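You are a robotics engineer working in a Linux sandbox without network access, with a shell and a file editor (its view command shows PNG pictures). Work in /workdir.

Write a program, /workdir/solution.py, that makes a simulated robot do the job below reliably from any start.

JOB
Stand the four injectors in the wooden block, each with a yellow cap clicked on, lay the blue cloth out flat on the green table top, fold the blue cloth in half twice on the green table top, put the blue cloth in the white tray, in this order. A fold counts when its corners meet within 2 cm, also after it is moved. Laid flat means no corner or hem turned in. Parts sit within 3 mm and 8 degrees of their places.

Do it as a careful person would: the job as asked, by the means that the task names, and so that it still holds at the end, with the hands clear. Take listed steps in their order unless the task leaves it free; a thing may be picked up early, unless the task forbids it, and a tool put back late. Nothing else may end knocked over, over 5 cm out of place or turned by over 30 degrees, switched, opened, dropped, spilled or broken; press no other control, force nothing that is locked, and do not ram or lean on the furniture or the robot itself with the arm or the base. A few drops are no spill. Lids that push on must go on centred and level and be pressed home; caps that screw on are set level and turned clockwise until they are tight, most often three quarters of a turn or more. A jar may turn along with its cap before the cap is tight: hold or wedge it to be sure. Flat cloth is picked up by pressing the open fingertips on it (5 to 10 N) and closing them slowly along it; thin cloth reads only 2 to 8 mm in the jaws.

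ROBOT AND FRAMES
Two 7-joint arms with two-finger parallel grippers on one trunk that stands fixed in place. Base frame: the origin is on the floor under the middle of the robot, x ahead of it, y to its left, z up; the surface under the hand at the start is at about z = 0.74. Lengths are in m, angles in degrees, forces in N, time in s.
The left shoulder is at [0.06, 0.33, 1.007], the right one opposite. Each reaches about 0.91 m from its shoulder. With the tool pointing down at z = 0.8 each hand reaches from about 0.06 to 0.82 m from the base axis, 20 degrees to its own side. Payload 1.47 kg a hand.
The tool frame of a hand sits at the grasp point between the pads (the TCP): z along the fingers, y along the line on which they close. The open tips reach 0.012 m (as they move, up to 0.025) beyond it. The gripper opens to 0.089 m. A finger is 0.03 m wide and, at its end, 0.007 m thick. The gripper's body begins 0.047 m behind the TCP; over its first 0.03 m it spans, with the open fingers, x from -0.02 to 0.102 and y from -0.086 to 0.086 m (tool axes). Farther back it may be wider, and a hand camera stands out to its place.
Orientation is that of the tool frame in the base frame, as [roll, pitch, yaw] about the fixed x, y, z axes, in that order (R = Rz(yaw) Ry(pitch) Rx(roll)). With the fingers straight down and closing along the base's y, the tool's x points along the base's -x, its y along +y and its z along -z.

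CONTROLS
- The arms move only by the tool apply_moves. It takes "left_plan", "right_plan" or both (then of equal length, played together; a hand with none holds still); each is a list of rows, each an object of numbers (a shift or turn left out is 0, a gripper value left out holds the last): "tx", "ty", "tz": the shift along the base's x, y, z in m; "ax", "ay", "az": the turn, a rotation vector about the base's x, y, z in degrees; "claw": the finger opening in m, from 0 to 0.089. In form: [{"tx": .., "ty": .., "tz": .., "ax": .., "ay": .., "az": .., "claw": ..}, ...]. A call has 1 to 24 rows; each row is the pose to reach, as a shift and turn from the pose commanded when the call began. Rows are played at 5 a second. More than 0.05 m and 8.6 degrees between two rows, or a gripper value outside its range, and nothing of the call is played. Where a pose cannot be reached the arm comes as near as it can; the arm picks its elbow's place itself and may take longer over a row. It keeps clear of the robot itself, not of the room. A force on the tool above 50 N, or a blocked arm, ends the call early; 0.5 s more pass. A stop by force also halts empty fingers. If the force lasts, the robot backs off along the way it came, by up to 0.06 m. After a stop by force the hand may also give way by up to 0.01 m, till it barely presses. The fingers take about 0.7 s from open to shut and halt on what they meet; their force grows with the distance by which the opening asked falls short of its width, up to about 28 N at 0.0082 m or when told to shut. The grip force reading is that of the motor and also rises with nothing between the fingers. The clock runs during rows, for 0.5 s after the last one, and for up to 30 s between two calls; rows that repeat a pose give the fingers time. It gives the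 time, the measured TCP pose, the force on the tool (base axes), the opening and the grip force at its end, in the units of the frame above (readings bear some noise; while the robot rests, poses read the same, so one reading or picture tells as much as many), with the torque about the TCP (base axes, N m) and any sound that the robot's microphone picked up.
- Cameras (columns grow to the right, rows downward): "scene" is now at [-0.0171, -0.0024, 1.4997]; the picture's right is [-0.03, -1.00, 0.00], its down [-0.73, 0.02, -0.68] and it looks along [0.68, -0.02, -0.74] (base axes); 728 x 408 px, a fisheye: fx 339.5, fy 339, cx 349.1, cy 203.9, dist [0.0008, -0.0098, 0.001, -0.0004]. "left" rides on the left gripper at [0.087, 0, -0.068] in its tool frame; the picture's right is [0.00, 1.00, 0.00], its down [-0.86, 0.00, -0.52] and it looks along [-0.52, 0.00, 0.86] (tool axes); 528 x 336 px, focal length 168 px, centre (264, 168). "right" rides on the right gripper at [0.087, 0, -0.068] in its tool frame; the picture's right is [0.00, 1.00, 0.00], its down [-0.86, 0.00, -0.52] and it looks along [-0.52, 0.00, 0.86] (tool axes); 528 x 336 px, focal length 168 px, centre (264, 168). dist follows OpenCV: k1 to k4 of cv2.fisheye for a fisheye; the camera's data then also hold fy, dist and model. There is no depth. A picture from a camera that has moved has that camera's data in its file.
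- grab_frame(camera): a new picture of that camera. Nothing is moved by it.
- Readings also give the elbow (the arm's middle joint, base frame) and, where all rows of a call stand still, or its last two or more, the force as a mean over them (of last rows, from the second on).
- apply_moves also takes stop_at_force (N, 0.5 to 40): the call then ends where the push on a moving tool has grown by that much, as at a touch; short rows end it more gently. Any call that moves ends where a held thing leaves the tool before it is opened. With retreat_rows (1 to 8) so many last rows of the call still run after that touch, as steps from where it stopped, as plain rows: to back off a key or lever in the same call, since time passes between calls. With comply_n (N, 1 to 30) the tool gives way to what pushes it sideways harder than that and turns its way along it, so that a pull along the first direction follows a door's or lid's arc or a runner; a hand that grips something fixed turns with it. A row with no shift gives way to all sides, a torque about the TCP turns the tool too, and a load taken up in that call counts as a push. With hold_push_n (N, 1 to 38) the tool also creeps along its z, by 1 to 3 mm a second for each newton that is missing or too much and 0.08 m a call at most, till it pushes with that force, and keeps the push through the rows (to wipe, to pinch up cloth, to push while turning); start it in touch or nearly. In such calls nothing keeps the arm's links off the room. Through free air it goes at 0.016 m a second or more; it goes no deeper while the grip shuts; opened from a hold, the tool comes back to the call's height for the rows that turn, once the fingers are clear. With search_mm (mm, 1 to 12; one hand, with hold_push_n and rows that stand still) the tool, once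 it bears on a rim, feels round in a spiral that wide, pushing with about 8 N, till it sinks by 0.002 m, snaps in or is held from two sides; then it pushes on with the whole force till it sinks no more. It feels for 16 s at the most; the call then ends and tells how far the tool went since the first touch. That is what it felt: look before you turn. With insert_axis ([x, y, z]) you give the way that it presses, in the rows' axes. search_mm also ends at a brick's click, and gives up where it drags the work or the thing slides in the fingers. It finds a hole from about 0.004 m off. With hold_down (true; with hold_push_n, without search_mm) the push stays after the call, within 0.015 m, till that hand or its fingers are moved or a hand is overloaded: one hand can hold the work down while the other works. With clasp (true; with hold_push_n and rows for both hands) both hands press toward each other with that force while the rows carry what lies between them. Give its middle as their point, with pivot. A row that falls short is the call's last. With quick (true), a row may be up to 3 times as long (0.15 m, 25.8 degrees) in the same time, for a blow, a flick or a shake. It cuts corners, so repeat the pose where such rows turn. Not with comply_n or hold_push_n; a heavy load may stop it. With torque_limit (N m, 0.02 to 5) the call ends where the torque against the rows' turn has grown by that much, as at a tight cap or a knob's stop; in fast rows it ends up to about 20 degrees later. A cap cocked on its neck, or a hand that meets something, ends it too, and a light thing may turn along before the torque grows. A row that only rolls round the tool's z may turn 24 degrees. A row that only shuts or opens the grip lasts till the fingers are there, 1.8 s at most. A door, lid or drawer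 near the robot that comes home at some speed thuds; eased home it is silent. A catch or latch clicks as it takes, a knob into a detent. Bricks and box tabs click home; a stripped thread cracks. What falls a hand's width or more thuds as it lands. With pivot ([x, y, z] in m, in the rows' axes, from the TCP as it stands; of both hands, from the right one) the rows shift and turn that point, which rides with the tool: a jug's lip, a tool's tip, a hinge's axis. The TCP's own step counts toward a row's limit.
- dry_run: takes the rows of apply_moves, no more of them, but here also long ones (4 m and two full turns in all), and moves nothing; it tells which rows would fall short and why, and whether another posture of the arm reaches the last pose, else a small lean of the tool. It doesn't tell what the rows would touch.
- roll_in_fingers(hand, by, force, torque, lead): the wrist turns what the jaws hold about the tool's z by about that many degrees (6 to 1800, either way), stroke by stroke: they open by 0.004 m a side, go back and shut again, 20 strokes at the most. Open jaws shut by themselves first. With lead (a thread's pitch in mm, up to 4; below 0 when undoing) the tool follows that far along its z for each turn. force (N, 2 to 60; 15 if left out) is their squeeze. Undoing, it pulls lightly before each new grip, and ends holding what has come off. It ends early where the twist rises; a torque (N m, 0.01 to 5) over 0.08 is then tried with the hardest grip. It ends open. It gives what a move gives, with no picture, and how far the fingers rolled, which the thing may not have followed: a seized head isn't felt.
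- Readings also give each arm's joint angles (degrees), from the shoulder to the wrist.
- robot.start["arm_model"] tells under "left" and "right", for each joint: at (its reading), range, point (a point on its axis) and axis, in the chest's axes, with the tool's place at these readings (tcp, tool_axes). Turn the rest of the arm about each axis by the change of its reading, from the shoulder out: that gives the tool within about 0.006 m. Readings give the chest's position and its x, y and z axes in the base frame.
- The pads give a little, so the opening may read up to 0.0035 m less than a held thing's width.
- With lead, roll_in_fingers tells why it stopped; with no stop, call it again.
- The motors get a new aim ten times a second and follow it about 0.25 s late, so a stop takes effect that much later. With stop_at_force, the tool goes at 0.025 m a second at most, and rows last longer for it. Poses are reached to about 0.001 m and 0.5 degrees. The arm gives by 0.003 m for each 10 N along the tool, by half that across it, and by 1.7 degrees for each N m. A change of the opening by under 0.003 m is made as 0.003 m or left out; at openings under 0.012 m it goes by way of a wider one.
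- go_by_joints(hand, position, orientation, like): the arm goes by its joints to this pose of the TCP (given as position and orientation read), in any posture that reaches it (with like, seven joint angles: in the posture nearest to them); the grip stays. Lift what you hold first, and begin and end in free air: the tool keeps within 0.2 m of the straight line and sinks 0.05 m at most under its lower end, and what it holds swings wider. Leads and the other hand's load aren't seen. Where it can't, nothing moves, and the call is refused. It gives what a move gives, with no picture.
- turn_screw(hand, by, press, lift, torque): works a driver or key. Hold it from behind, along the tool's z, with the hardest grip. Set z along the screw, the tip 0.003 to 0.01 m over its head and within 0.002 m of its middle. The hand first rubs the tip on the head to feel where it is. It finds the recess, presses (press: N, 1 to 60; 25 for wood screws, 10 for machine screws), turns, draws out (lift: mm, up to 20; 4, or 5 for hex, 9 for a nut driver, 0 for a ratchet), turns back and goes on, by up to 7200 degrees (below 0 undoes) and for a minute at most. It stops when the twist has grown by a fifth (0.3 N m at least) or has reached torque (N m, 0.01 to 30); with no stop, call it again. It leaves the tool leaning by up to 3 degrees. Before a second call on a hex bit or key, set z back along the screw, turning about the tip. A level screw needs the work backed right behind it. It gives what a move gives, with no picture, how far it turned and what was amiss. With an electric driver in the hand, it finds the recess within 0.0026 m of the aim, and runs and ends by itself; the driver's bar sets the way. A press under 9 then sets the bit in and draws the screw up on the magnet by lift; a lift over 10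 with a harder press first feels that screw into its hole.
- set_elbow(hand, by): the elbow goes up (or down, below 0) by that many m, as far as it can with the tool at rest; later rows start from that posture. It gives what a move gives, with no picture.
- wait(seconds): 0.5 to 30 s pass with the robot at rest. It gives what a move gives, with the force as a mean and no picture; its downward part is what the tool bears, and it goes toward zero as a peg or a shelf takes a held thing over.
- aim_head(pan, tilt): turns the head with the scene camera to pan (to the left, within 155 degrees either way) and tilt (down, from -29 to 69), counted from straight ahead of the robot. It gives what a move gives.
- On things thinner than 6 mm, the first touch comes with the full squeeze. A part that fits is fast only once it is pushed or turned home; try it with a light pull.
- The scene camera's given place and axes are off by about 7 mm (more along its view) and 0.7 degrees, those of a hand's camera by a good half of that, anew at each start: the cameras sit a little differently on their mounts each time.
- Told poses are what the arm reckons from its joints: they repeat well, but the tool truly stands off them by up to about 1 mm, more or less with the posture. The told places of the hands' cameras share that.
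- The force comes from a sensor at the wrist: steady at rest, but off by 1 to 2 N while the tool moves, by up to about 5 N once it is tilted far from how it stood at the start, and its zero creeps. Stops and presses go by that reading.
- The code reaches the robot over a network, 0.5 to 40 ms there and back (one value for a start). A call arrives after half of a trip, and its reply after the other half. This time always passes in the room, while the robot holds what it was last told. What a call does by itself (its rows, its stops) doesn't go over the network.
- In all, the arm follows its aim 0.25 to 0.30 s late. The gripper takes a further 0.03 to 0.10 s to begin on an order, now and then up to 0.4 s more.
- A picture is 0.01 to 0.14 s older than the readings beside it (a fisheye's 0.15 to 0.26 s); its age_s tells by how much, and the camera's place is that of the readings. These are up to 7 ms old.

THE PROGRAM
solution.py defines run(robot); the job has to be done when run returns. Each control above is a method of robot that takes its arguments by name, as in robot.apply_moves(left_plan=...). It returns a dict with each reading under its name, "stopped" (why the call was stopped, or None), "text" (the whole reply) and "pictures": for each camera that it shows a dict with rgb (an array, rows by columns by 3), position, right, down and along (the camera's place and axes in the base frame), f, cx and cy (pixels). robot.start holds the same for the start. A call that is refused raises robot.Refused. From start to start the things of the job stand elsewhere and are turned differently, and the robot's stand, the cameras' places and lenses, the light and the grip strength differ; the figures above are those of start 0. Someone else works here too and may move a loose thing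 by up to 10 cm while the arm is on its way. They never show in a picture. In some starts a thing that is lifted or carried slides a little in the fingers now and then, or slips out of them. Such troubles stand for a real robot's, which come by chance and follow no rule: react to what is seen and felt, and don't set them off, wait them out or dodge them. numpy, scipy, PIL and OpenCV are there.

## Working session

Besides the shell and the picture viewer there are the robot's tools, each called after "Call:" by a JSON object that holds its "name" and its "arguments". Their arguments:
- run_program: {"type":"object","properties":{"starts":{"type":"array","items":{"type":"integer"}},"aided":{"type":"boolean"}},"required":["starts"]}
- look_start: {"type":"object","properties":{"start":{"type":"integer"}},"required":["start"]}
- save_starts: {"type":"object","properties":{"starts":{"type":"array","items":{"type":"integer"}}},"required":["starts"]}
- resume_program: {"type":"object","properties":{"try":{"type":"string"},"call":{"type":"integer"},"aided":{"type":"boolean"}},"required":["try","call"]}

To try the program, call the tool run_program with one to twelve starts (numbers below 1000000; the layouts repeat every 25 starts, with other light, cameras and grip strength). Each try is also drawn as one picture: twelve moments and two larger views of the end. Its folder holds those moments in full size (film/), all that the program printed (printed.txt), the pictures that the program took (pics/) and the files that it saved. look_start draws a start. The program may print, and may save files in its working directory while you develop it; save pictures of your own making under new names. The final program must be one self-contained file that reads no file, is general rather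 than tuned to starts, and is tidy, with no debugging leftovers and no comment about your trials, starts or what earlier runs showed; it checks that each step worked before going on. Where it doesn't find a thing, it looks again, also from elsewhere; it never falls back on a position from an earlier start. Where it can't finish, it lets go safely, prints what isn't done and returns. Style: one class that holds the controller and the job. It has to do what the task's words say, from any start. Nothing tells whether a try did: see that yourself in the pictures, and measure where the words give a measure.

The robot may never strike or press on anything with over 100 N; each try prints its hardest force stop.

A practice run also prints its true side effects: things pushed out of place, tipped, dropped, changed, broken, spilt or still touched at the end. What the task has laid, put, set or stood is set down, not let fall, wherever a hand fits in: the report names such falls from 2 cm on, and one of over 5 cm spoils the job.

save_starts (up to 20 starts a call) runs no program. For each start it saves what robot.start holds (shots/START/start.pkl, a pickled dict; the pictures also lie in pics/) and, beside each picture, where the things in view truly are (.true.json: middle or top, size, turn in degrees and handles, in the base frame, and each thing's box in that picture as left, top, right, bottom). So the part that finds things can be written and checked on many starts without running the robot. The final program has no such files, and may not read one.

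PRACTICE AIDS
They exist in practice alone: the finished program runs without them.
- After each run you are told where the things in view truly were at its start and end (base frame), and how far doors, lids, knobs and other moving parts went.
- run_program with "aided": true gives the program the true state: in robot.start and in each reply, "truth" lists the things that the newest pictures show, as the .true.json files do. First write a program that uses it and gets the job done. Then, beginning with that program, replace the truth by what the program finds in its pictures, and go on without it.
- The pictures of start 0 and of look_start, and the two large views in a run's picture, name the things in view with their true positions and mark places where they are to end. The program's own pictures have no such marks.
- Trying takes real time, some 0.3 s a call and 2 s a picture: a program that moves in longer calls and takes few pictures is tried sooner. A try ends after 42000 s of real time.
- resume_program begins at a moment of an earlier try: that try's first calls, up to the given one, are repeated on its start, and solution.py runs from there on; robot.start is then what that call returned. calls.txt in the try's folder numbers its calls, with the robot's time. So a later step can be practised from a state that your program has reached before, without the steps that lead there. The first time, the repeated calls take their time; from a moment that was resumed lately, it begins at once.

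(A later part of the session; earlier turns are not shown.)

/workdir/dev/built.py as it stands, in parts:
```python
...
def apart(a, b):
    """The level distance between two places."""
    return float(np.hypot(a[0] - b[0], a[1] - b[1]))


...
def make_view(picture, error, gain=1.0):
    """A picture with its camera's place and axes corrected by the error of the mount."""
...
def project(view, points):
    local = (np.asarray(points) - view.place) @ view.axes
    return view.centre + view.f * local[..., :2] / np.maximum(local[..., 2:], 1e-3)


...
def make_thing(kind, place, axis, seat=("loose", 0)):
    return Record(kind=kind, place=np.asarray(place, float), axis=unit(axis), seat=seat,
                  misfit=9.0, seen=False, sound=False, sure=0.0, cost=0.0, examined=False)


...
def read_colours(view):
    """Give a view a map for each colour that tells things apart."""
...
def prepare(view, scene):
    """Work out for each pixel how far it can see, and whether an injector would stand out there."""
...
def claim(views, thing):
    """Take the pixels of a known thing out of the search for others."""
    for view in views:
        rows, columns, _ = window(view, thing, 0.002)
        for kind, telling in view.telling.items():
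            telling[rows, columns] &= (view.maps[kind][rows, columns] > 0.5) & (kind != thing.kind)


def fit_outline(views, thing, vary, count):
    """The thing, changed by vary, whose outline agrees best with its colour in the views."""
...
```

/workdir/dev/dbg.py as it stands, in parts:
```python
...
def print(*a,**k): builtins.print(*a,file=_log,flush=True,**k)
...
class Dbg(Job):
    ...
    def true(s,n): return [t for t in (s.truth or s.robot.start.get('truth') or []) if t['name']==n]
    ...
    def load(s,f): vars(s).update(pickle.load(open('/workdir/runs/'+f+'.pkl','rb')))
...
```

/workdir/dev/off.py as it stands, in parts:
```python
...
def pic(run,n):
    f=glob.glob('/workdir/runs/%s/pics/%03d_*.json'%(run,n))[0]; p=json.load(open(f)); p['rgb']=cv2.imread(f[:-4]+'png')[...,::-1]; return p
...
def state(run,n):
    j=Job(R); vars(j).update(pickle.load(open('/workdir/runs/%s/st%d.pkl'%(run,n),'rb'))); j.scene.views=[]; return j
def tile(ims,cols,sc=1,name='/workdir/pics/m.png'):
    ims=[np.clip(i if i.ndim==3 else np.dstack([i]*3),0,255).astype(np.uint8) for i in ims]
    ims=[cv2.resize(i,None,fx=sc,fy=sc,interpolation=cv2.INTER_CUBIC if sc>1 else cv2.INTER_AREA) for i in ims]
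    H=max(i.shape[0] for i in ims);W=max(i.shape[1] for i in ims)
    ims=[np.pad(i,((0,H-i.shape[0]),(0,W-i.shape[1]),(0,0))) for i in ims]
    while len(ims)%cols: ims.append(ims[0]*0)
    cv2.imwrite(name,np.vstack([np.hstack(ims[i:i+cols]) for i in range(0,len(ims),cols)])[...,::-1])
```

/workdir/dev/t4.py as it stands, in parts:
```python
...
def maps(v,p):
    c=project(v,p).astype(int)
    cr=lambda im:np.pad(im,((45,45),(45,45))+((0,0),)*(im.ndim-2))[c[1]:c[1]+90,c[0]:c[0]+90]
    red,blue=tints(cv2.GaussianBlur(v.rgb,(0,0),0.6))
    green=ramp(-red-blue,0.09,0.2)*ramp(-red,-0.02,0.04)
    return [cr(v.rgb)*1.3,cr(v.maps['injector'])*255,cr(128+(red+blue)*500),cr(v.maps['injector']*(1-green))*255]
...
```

View /workdir/pics/m.png

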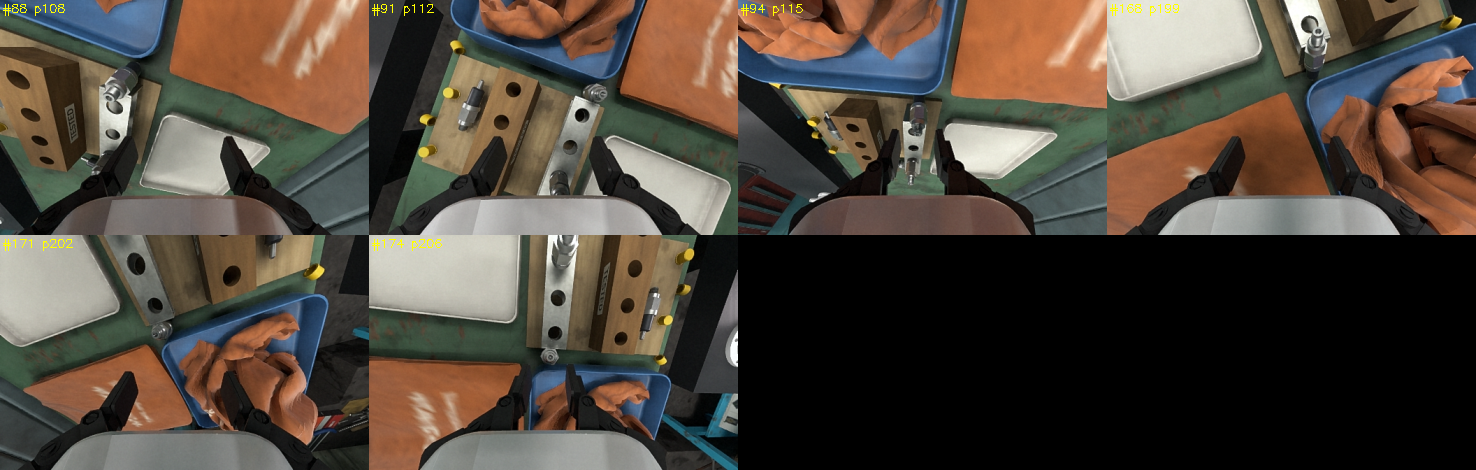

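```bash
cd /workdir && F="grep -v refit.cap\|^.*File\|~~\|^.self\.\|raise\|Traceback\|press\|snap\|cap.touch\|cap.search\|SHORT"; ./lg2.sh 110_start229 280 640 | $F | cut -c1-140; ./lg2.sh 110_start236 200 470 | $F | cut -c1-140;  ./lg2.sh 110_start234 0 100 | $F | cut -c1-170; ./lg2.sh 110_start234 200 900 | $F | cut -c1-140
```

```text
== 110_start229
#322 S6 blk(-64,0)-0m53 ib0ib1 n6
 slide basket [-0.0002 0.04 0.] 0.02 [0.5707 0.5071 0.799]
#376 S6 blk(-64,0)-0m55 ib0ib1 n6
 #384 TAKE i(53,83,12) c1.3 (-16,0,-4) -> (-22,0,-4) (60,-285,0) E (8,0,87)
#418 S6 blk(-64,0)-0m55 ib0ib1 i(59,-284,0)67 n6
 #425 TAKE i(44,9,12) c1.1 (-61,-10,0) -> (-124,-10,0) (-15,-390,0) (-20,0,33)
 slide out [-0.02 -0. 0.006]
#462 S6 blk(-64,0)-0m54 ib0ib1 i(-14,-389,0)-123 n6
 #472 TAKE c(97,107,-4) c1.8 (-89,0,0) -> (-102,0,0) (90,-180,-3) (0,12,29)
 hover [0. 0. 0.] mis 9.00 False
#510 S6 blk(-64,0)-0m54 ib0ib1 c(90,-181,-4)-104 n6
 slide block [0.0557 -0. -0.] 0.0084 [0.5171 0.3751 0.8105]
 slide basket [0.0009 -0.0406 -0.] 0.02 [0.5698 0.5477 0.799]
#545 S6 blk(-8,0)0m53 ib0ib1 n6
 #553 TAKE i(59,-284,0) c2.0 (-112,-30,0) -> (-75,60,0) (-8,-23,52) (19,0,39)
 sink 0.0005 [-0.3 -0.1 -1.1] 0.0253
#590 S6 blk(-8,0)0m47 ib0ib1ib2 n5
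 #599 TAKE i(-13,-387,0) c2.0 (56,-30,0) -> (-75,60,0) (-8,-69,52) (19,0,39)
 #602 TEXT left hand out of reach, approached as far as the arm can: row 4 (row 4: joint 1 at its end (1 is at the shoulder); short by 0.009
#624 S6 blk(-8,0)0m45 ib0ib1ib2 n5
 #633 TAKE i(-13,-387,0) c3.5 (56,-30,0) -> (-75,60,0) (-8,-69,52) (19,0,39)
 #634 TEXT left hand out of reach, approached as far as the arm can: row 11 (row 11: joint 1 at its end (1 is at the shoulder); short by 0.0
== 110_start236
 #230 TEXT left hand out of reach, approached as far as the arm can: row 5 (row 5: joint 1 at its end (1 is at the shoulder); short by 0.029
#233 S6 blk(-7,0)-0m45 ib0ib1ib2 n5
 #245 TAKE c(-119,107,-4) c2.3 (-90,0,0) -> (61,0,0) (15,-195,-3) (0,12,29)
 #261 TEXT left hand out of reach, approached as far as the arm can: row 21 (row 21: joint 1 at its end (1 is at the shoulder); short by 0.0
 #262 TEXT left hand out of reach, approached as far as the arm can: row 1 (row 1: joint 1 at its end (1 is at the shoulder); short by 0.009
#284 S6 blk(-7,0)-0m45 ib0ib1ib2 c(14,-195,-4)-107 n5
 slide basket [0.0003 -0.0395 -0.] 0.02 [0.5719 0.3981 0.799]
 #310 TEXT left hand out of reach, approached as far as the arm can: row 5 (row 5: joint 1 at its end (1 is at the shoulder); short by 0.029
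#313 S6 blk(-7,0)-0m45 ib0ib1ib2 n5
 #322 TAKE i(98,116,0) c1.4 (92,-15,4) -> (-38,0,4) (-15,-285,0) E (8,0,87)
 blocked [0.0014 -0.004 0.0145]
 #353 TEXT left hand out of reach, approached as far as the arm can: row 5 (row 5: joint 1 at its end (1 is at the shoulder); short by 0.029
#356 S6 blk(-7,0)0m45 ib0ib1ib2 n5
 #365 TAKE i(98,116,0) c1.4 (-88,0,-4) -> (-38,0,-4) (-15,-285,0) E (8,-5,87)
 blocked [0.0013 -0.0004 0.0147]
 #394 TEXT left hand out of reach, approached as far as the arm can: row 5 (row 5: joint 1 at its end (1 is at the shoulder); short by 0.029
#397 S6 blk(-7,0)-0m45 ib0ib1ib2 n5
 #406 TAKE i(98,116,0) c2.8 (92,-15,4) -> (-38,0,4) (-15,-285,0) E (8,0,87)
 #418 TEXT left hand out of reach, approached as far as the arm can: row 15 (row 15: joint 1 at its end (1 is at the shoulder); short by 0.0
 #420 TEXT left hand out of reach, approached as far as the arm can: row 4 (row 4: joint 1 at its end (1 is at the shoulder); short by 0.004
 #422 TEXT left hand out of reach, approached as far as the arm can: row 2 (row 2: joint 1 at its end (1 is at the shoulder); short by 0.007
 #424 TEXT left hand out of reach, approached as far as the arm can: row 6 (row 6: joint 1 at its end (1 is at the shoulder); short by 0.008
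#446 S6 blk(-7,0)-0m44 ib0ib1ib2 i(-6,-280,0)-126 n5
 #455 TAKE i(-6,-279,0) c2.0 (54,-30,0) -> (-105,60,0) (-7,-69,52) (19,0,39)
 #457 TEXT left hand out of reach, approached as far as the arm can: row 9 (row 9: joint 1 at its end (1 is at the shoulder); short by 0.01 
 #460 TEXT left hand out of reach, approached as far as the arm can: row 17 (row 17: joint 1 at its end (1 is at the shoulder); short by 0.0
== 110_start234
#72 S6 blk(-7,2)-0m61 ir0ir1ir2 i(88,-97,38)^!err8 c(-126,-138,-4)5!tilt180 c(-73,-94,7)^ c(-94,71,7)^ c(48,83,7)^ n5
 refit inj [0.0024 0.0033 -0.0254] [0.4727 -0.8812 0.] mis 0.77 sure 0.00 False
#98 S6 blk(-8,1)-0m60 ir0ir1ir2 n5
 refit inj [0.0021 0.003 -0.0224] [0.4828 -0.8758 0.] mis 0.80 sure 0.00 False
== 110_start234
#210 S6 blk(-9,0)-0m54 ib0ir1ir2 n5
 #226 TAKE i(90,23,50) c0.3 (45,10,0) -> (-45,10,0) (-8,23,52) (19,0,39)
 sink -0.0008 [0. 0.4 -1.5] 0.0236
#253 S6 blk(-9,0)-0m49 ib0ib1ir2 n5
#282 S6 blk(-9,0)0m47 ib0ib1ir2 n5
 #298 TAKE i(90,-23,50) c0.2 (-15,10,0) -> (-45,10,0) (-8,-23,52) (19,0,39)
 sink 0.0006 [0.2 0.1 -1.7] 0.0244
#326 S6 blk(-8,0)-0m43 ib0ib1ib2 n5
 #345 TAKE c(-73,-94,7) c0.7 (-30,20,0) -> (-30,20,0) (15,-195,-5) (0,10,29)
#375 S6 blk(-9,0)-0m43 ib0ib1ib2 c(15,-195,-4)-109!tilt0 n5
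 #394 TAKE c(-95,69,7) c1.2 (30,20,0) -> (-45,20,0) (15,-285,-5) (0,10,29)
#425 S6 blk(-9,0)-0m43 ib0ib1ib2 c(13,-285,-5)^ n5
 slide block [-0.055 0. -0.] 0.0093 [0.4241 0.2747 0.8102]
#468 S6 blk(-62,-1)-0m41 ib0ib1ib2 n5
 #475 TAKE i(58,87,12) c5.0 (63,-30,0) -> (-125,-30,0) (120,-285,0) (38,0,32)
 no hold 0.0 None
#504 S6 blk(-62,0)-0m42 ib0ib1ib2 n5
 slide basket [0. 0.04 0.] 0.02 [0.4197 0.405 0.799]
#547 S6 blk(-62,-1)-0m42 ib0ib1ib2 n5
 #553 TAKE i(61,90,12) c1.3 (-30,15,4) -> (-35,0,4) (120,-285,0) E (8,0,87)
 slide out [-0.02 0. 0.006]
#582 S6 blk(-62,-1)-0m42 ib0ib1ib2 i(119,-285,0)-126 n5
 #600 TAKE i(119,-285,0) c1.9 (55,-30,0) -> (-30,60,0) (-62,-70,52) (19,0,39)
 sink 0.0008 [0. -0.4 -0.1] 0.022
#630 S6 blk(-62,-1)-0m39 ib0ib1ib2ib3 n4
 #643 TAKE c(-125,-138,-5) c2.6 (-45,10,0) -> (43,-60,0) (0,-345,1) (0,-5,29)
#673 S6 blk(-62,0)-0m38 ib0ib1ib2ib3 c(-5,-356,-4)52 n4
 #686 TAKE c(15,-195,-5) c0.7 (-30,20,0) -> (0,20,0) (-62,69,94) (0,10,29)
#722 S6 blk(-61,-1)-0m38 ib0cb0ib1ib2ib3 n3
 #735 TAKE c(14,-285,-5) c0.7 (-45,20,0) -> (0,20,0) (-61,22,94) (0,10,29)
#773 S6 blk(-61,-1)-0m37 ib0cb0ib1cb1ib2ib3 n2
 #794 TAKE c(-5,-355,-4) c1.8 (-135,-60,0) -> (-47,10,0) (0,-345,-2) (0,-10,29)
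#822 S6 blk(-61,-1)-0m39 ib0cb0ib1cb1ib2ib3 c(1,-348,-5)^ n2
 #836 TAKE c(2,-348,-5) c0.6 (-45,10,0) -> (-15,10,0) (-61,-24,94) (0,0,29)
#874 S6 blk(-60,-1)-0m36 ib0cb0ib1cb1ib2cb2ib3 n1
```

```bash
cd /workdir && F="grep -v ^.*File\|~~\|^.self\.\|raise\|Traceback\|press\|snap\|cap.touch\|cap.search\|SHORT"; ./lg2.sh 110_start234 99 226 | $F | cut -c1-140; ./lg2.sh 110_start234 874 910 | $F | cut -c1-140; grep -c 'joint 1 at its end' runs/110*/log.txt | tr '\n' ' ' | sed 's/runs.110_start//g;s/.log.txt//g'; grep -h TEXT runs/110*/log.txt | sed 's/#[0-9]*//; s/row [0-9]*/row/g; s/[0-9]*\.[0-9]*/N/g' | cut -c1-130 | sort | uniq -c | sort -rn | head -14; python3 -c "
import pickle; print(pickle.load(open('shots/0/start.pkl','rb'))['arm_model']['left']['range'])"
```

```text
== 110_start234
 #105 TAKE i(88,-97,35) c0.6 (-88,31,0) -> (0,20,0) (-8,70,52) (19,0,39)
 hover [0.0005 0.0102 0.] mis 4.37 False
#127 S6 blk(-8,0)-0m60 ir0ir1ir2 n5
 refit inj [0.0019 0.0041 -0.0225] [0.4823 -0.876 0.] mis 0.81 sure 0.00 False
 #134 TAKE i(88,-98,35) c0.8 (61,1,5) -> (0,10,0) (-8,69,52) (26,0,39)
 sink 0.0437 [0. -0.2 -1.6] 0.0224
#168 S6 blk(-8,0)-0m61 ir0ir1ir2 i(58,87,12)-119 c(75,-80,8)-1 n5
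 #183 TAKE i(90,69,50) c0.2 (45,10,0) -> (0,10,0) (-8,69,52) (19,0,39)
 sink 0.0006 [0.2 0.4 -1.] 0.0244
#210 S6 blk(-9,0)-0m54 ib0ir1ir2 n5
 #226 TAKE i(90,23,50) c0.3 (45,10,0) -> (-45,10,0) (-8,23,52) (19,0,39)
 sink -0.0008 [0. 0.4 -1.5] 0.0236
== 110_start234
#874 S6 blk(-60,-1)-0m36 ib0cb0ib1cb1ib2cb2ib3 n1
#903 S6 blk(-60,-1)-0m37 ib0cb0ib1cb1ib2cb2ib3 n1
225:0 227:0 228:0 229:40 231:0 232:0 233:1 234:0 235:0 236:91 237:0 239:0    1220    TEXT left hand out of reach, approached as far as the arm can: row
    137    TEXT right hand out of reach, approached as far as the arm can: row
    132    TEXT left hand out of reach, approached as far as the arm can: row (row: joint 1 at its end (1 is at the shoulder); short by N 
     35    TEXT heard: snap
     11    TEXT the left tool went since the first touch: [-N, N, -N]
      5    TEXT the left tool went since the first touch: [-N, -N, -N]
      2    TEXT the left tool went since the first touch: [N, N, -N]
      2    TEXT the left tool went since the first touch: [-N, -N, N]
      1    TEXT the left tool went since the first touch: [N, -N, -N]
      1    TEXT heard: thud, thud, thud, thud
[[-175.0, 175.0], [-116.0, 118.0], [-175.0, 175.0], [-3.0, 181.0], [-175.0, 175.0], [-95.0, 178.0], [-175.0, 175.0]]
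```

```bash
cd /workdir && cat >> dev/off.py <<'EOF'
def grabs(run,lo,hi,j,cam='left'):
    d='/workdir/runs/'+run; g=[int(l.split()[0]) for l in open(d+'/calls.txt') if l.split()[-1]=='grab_frame']
    al=sorted(int(f.split('/')[-1].split('_')[0]) for f in glob.glob(d+'/pics/*.png'))[3:]; g=g[-len(al):]
    return [read_colours(make_view(pic(run,m),j.mounts[cam],j.gains[cam])) for n,m in zip(g,al) if lo<=n<=hi]
def crop(v,t,r=0.065,size=180,mode=0,others=()):
    c=project(v,t.place); w=max(int(r*v.f/np.linalg.norm(t.place-v.place)*1.2),8); im=v.rgb*1.2
    if mode: im=np.dstack([v.maps[t.kind]*255]*3).astype(np.float32); im[~v.telling[t.kind]]=im[~v.telling[t.kind]]*[.3,.3,.3]+[0,0,90]
    i=cv2.resize(cv2.getRectSubPix(im.astype(np.float32),(2*w,2*w),tuple(map(float,c))),(size,size),interpolation=cv2.INTER_CUBIC)
    for th,col in zip(others,((255,0,0),(0,255,0))):
        for p in project(v,th.place+np.outer([-.045,-.03,0,.029,.045],th.axis)): cv2.circle(i,tuple(((p-c+w)*size/2/w).astype(int).tolist()),2,col,-1)
    return i
EOF
cat > /tmp/t.py <<'EOF'
exec(open('/workdir/dev/off.py').read())
ims=[]
for run,n,sv,cl,T in (('110_start228',153,(130,153),(166,171),make_thing('injector',[.525,.381,.784],[0.03,-0.21,0.977])),('110_start234',72,(55,72),(73,80),make_thing('injector',[.52,.17,.785],[0,0.12,1]))):
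    j=state(run,n); sc=j.scene; S=grabs(run,*sv,j)[-6:]; C=grabs(run,*cl,j)[:2]
    S=sorted(S,key=lambda v:apart(v.place,T.place))
    for v in S+C: prepare(v,sc)
    t=min(sc.things,key=lambda t:apart(t.place,T.place))
    for o in sc.things:
        if o is not t: claim(S+C,o)
    print(run,'survey',t.place-T.place,t.axis)
    for nm,V in (('C+2',C+S[:2]),('C+S',C+S),('S',S)):
        f=fit_outline(V,fit_outline(V,t,freely,5),freely,5); g=fit_outline(V,T,freely,5); print(' ',nm,f.place-T.place,f.axis,'%.2f'%f.misfit,'| from truth',g.place-T.place,g.axis,'%.2f'%g.misfit)
    ims+=[crop(v,T,others=(T,t)) for v in C+S]+[crop(v,T,mode=1) for v in C+S]
tile(ims,8)
EOF
python3 /tmp/t.py; python3 -c "
import json
for f in ('shots/9','shots/3'):
  print([t for t in (lambda d:d if isinstance(d,list) else list(d.values())[0])(json.load(open(f+'/pics/000_scene.true.json'))) if 'tested' in t['name'] and 0.77<t['centre'][2]<0.8])"
```

```text
110_start228 survey [ 0.005 -0.     0.003] [-0.23  -0.241  0.943]
  C+2 [-0.001 -0.005 -0.004] [ 0.094 -0.017  0.995] 0.19 | from truth [-0.001 -0.003 -0.   ] [ 0.049 -0.125  0.991] 0.19
  C+S [-0.001 -0.003 -0.   ] [ 0.039 -0.103  0.994] 0.18 | from truth [ 0.    -0.001  0.001] [ 0.008 -0.201  0.979] 0.17
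  S [ 0.005 -0.     0.003] [-0.23  -0.241  0.943] 0.15 | from truth [ 0.001 -0.    -0.001] [-0.008 -0.203  0.979] 0.10
110_start234 survey [-0.004  0.006  0.005] [ 0.002 -0.146  0.989]
  C+2 [-0.006  0.01  -0.002] [ 0.164 -0.325  0.931] 0.18 | from truth [-0.004  0.008 -0.002] [ 0.083 -0.231  0.969] 0.18
  C+S [-0.006  0.01  -0.002] [ 0.158 -0.321  0.934] 0.18 | from truth [-0.004  0.008 -0.002] [ 0.078 -0.258  0.963] 0.19
  S [-0.004  0.006  0.005] [ 0.001 -0.141  0.99 ] 0.14 | from truth [-0.004  0.006  0.004] [ 0.002 -0.151  0.989] 0.14Traceback (most recent call last):
  File "<string>", line 4, in <module>
    print([t for t in (lambda d:d if isinstance(d,list) else list(d.values())[0])(json.load(open(f+'/pics/000_scene.true.json'))) if 'tested' in t['name'] and 0.77<t['centre'][2]<0.8])
                      ~~~~~~~~~~~~~~~~~~~~~~~~~~~~~~~~~~~~~~~~~~~~~~~~~~~~~~~~~~~^^^^^^^^^^^^^^^^^^^^^^^^^^^^^^^^^^^^^^^^^^^^^^^^
TypeError: 'float' object is not iterable
```

View /workdir/pics/m.png

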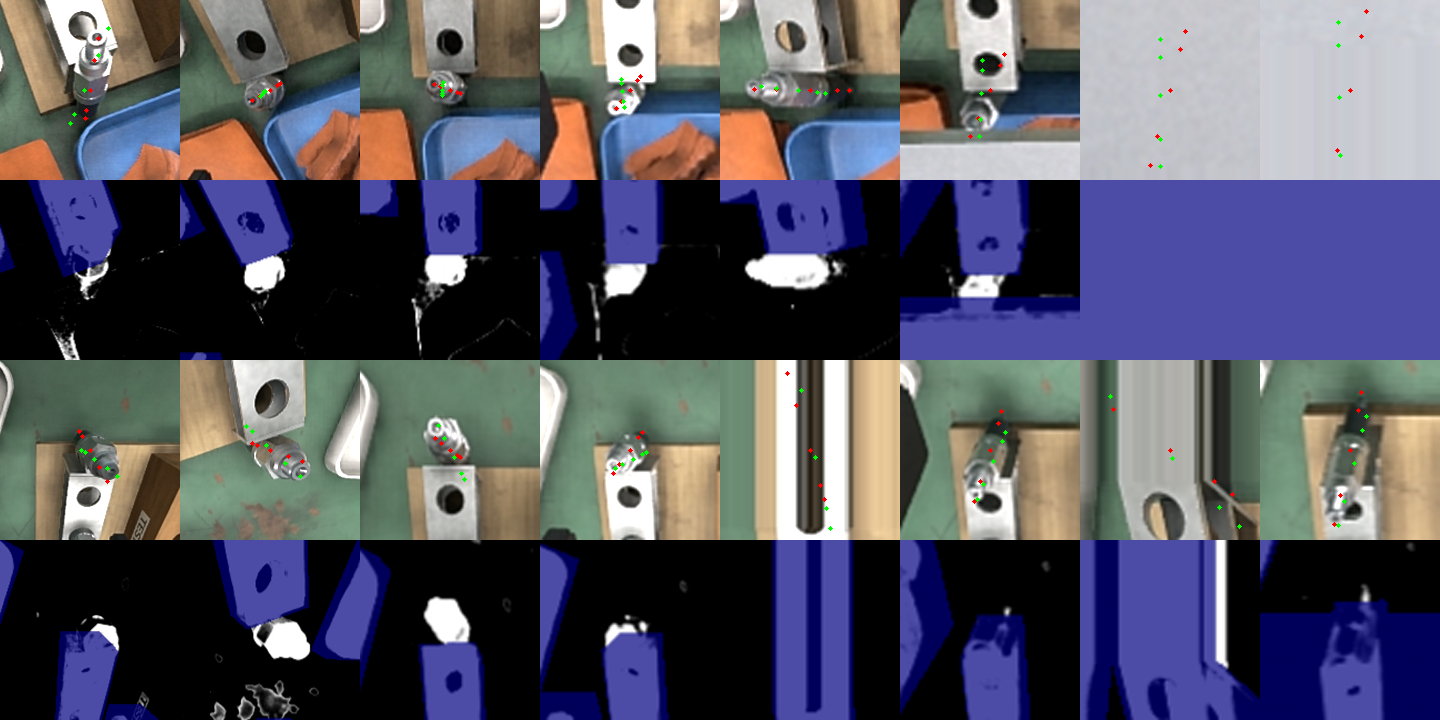

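```bash
cd /workdir && ls dev && wc -l dev/[01]*.py && cat b.sh && cat dev/build.py && cat dev/e44.py && cat dev/dbg.py
```

```text
00_head.py
02_pictures.py
03_shapes.py
04_finding.py
05_planning.py
06_cloth.py
10_motion.py
11_looking.py
12_handling.py
13_injectors.py
14_cloth.py
15_folding.py
base0.py
build.py
built.py
caps.py
dbg.py
e1.py
e10.py
e11.py
e12.py
e13.py
e14.py
e15.py
e16.py
e17.py
e18.py
e19.py
e2.py
e20.py
e21.py
e22.py
e23.py
e24.py
e25.py
e26.py
e27.py
e28.py
e29.py
e3.py
e30.py
e31.py
e32.py
e33.py
e34.py
e35.py
e36.py
e37.py
e38.py
e39.py
e4.py
e40.py
e41.py
e42.py
e43.py
e44.py
e5.py
e6.py
e7.py
e8.py
e9.py
ecommon.py
ed.py
fake.py
mont.py
off.py
old14.txt
old14b.txt
old14c.txt
old15.txt
old15b.txt
old15c.txt
old15d.txt
old15e.txt
old15f.txt
old15z.txt
old_15_folding.txt
r6.py
r7.py
show.py
t1.py
t2.py
t3.py
t4.py
tcommon.py
   103 dev/00_head.py
   119 dev/02_pictures.py
   100 dev/03_shapes.py
   328 dev/04_finding.py
   131 dev/05_planning.py
   100 dev/06_cloth.py
   222 dev/10_motion.py
   166 dev/11_looking.py
   166 dev/12_handling.py
   231 dev/13_injectors.py
   310 dev/14_cloth.py
   177 dev/15_folding.py
  2153 total
#!/bin/bash
cd /workdir; (cat dev/ecommon.py; echo; cat "$@") > /tmp/x.py; python3 dev/build.py /tmp/x.py; python3 -m py_compile solution.py
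import sys,glob
parts=sorted(glob.glob('/workdir/dev/[0-9][0-9]_*.py'))
s=''.join(open(p).read() for p in parts)
if len(sys.argv)>1:
    s=s.replace('\ndef run(robot):','\ndef run_final(robot):')
    s+='\n'+open('/workdir/dev/dbg.py').read()+'\n'+open(sys.argv[1]).read()
open('/workdir/solution.py','w').write(s)
open('/workdir/dev/built.py','w').write(s)
def run(robot):
    j=Dbg(robot); j.limit=2500; j.until=T0+5700
    try:
        j.do(); print('DONE',j.n,j.state['clock'],time.time()-T0)
    except Exception:
        print('Error at end')
import time, pickle, builtins, os
np.set_printoptions(precision=4,suppress=True,linewidth=200,legacy='1.25')
_log=open('log.txt','w')
def print(*a,**k): builtins.print(*a,file=_log,flush=True,**k)
START=int(os.getcwd().split('start')[-1]) if 'start' in os.getcwd() else 0
DEBUG=1; T0=time.time()
class Dbg(Job):
    truth=None; until=1e99; n=0; limit=900; dumps=0
    def call(s,name,**k):
        s.n+=1
        if s.n>s.limit or time.time()>s.until: raise RuntimeError('call limit')
        o=Job.call(s,name,**k)
        if o.get('truth'):
            s.truth=o['truth']
            for t in s.truth: s.seen[t['name'],tuple(t.get('centre',()))]=t
        if o.get('stopped') and not k.get('stop_at_force'): print('  #%d STOP'%s.n,name,o['stopped'])
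        for line in o['text'].split('\n'):
            if line.strip() and line!='taken' and not line.startswith(('stopped in','left_','right_','clock','chest','head pan','left joints','right joints','truth','stops so far','hardest press')): print('  #%d TEXT'%s.n,line[:300])
        return o
    def follow(s,paths,**k):
        ok=Job.follow(s,paths,**k)
        if not ok and not s.state.get('stopped') and max(np.linalg.norm(s.position(h)-(p[-1][0] if isinstance(p[-1],tuple) else p[-1])) for h,p in paths.items())>0.012:
            for h in paths: print('  #%d SHORT'%s.n,h,paths[h][-1][0],s.position(h),s.joints(h))
        return ok
    def true(s,n): return [t for t in (s.truth or s.robot.start.get('truth') or []) if t['name']==n]
    def survey(s):
        Job.survey(s); sc=s.scene; b=sc.boxes['board'].top
        T=[t for t in s.seen.values()] if s.truth else []
        I=lambda v:'(%s)'%','.join('%d'%round(x) for x in v)
        out=[]
        for t in sc.things:
            if t.seat[0]=='loose':
                e=''
                c=[x for x in T if t.kind in x['name'] and 'board' not in x['name']]
                if c:
                    x=min(c,key=lambda x:np.linalg.norm(t.place-x['centre'])); d=np.linalg.norm(t.place-x['centre'])
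                    if 0.03>d>0.0045: e+='!err%d'%(d*1000)
                    if abs(np.degrees(np.arccos(np.clip(t.axis[2],-1,1)))-x['tilt'])>12 and d<0.03: e+='!tilt%d'%x['tilt']
                out.append(t.kind[0]+I((t.place-b)*1000)+('^' if t.axis[2]>.9 else 'v' if t.axis[2]<-.9 else '%d'%bearing(t.axis))+e)
        print('#%d S%d blk%s%.0fm%.0f'%(s.n,len(sc.views),I((sc.boxes['block'].top-b)[:2]*1000),sc.boxes['block'].yaw,100*getattr(sc.boxes['block'],'match',0)),''.join(t.kind[0]+t.seat[0][0]+str(t.seat[1]) for t in sc.things if t.seat[0]!='loose'),*out)
        if s.dumps<getattr(s,'maxdumps',0) or len(sc.things)!=8 and s.dumps<3:
            s.dumps+=1; pickle.dump(dict(pics=[v.picture for v in sc.views],mount=s.mounts['left'],gain=s.gains['left'],truth=T,boxes=sc.boxes,edges=sc.edges,area=sc.area,heaps=sc.heaps,things=sc.things),open('survey%d.pkl'%s.n,'wb'))
        s.seen={}; s.save()
    def save(s):
        sc=Record(**{k:v for k,v in vars(s.scene).items() if k!='views'})
        pickle.dump(dict({k:v for k,v in vars(s).items() if k not in ('robot','state','scene','seen','truth','n','limit','cloth')},scene=sc),open('st%d.pkl'%s.n,'wb'))
    def load(s,f): vars(s).update(pickle.load(open('/workdir/runs/'+f+'.pkl','rb')))
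    def take(s,p):
        A=lambda m:'(%d,%d,%d)'%tuple(Rotation.from_matrix(m@DOWN).as_euler('ZYX',degrees=True).round()); I=lambda v:'(%s)'%','.join('%d'%round(x*1000) for x in v); b=s.scene.boxes['board'].top
        print('  #%d TAKE'%s.n,p.thing.kind[0]+I(p.thing.place-b),'c%.1f'%p.cost,A(p.axes),'->',A(p.axes_there),I(p.goal.place-b),'E'*p.hold.endwise,I([p.hold.along,p.hold.local[0],p.hold.opening]))
        return Job.take(s,p)
    def put_away_cloth(s):
        print('#%d INJ DONE %.0fs cpu %.0f real %.0f'%(s.n,s.state['clock'],time.process_time(),time.time()-T0)); Job.put_away_cloth(s)
    seen={}
    def pic(s,c): return s.call('grab_frame',camera=c)['pictures'][c]
    def see_cloth(s,*a,**k):
        c=Job.see_cloth(s,*a,**k); t=s.true('blue cloth'); I=lambda v:'(%s)'%','.join('%d'%round(x*1000) for x in v)
        print('#%d %.0fs CLOTH %.3f'%(s.n,s.state['clock'],c.share),*([t[0]['lies_open'],t[0]['top_z'],'S%.0f'%(1000*spread(np.array(t[0]['own_corners'])))]+[I(k-s.spot) for k in t[0]['own_corners']] if t else []))
        g=level_grid(s.spot,(0.25,0.3),0.002); im=from_above(c.views[-1],g)[0].clip(0,255).astype(np.uint8).copy(); P=lambda p:tuple(int(x) for x in ((np.array(p)-g[0,0])[1::-1]/0.002).round())
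        for k,a in sharp_tips(c): cv2.circle(im,P(k),2,(255,255,0) if a<120 else (0,0,0),1)
        for k in (t[0]['own_corners'] if t else []): cv2.circle(im,P(k),1,(255,0,0),-1)
        cv2.imwrite('c%04d.png'%s.n,im[::-1,::-1,::-1]); s.outline=c.outline; s.save()
        return c
    def cl(s,tag='',cam='scene'):
        s.pic(cam)
        for c in s.true('blue cloth'):
            print('#%d %.0f %s'%(s.n,s.state['clock'],tag),*['(%s)'%','.join('%d'%round(x*1000) for x in k-s.spot) for k in c['own_corners']],'w',s.width('left'),s.width('right'))
            return np.array(c['own_corners'])
def spread(k): return max(np.linalg.norm(a-b) for a in k for b in k)
def polar(j,tag,out,hand='right'):
    j.pic(hand); K=np.array(j.true('blue cloth')[0]['own_corners']); R=K-K.mean(0)
    print('#%d %s S%.0f lat'%(j.n,tag,spread(K)*1000),*(R@np.cross(UP,out)*1000).round().astype(int),'rad',*(R@out*1000).round().astype(int),'z',*((K[:,2]-.74)*1000).round().astype(int),'at',*((K.mean(0)-j.spot)[:2]*1000).round().astype(int)); return K
def closeup(j,tip,out,hand='right',name=None):
    v=j.watch(hand,at(tip,tip[2]+0.12),tip+lattice((-.04,.04),(-.04,.04),[0]),attitude(bearing(-out),-15))
    g=tip+(level_grid(np.zeros(3),0.06,0.0005))@spin([0,0,np.radians(bearing(-out))]).T-out*0.02
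    im=from_above(v,g)[0]; cv2.imwrite('k%04d.png'%j.n,np.clip(im*(130/np.percentile(im,70)),0,255).astype(np.uint8)[::-1,::-1,::-1])
```

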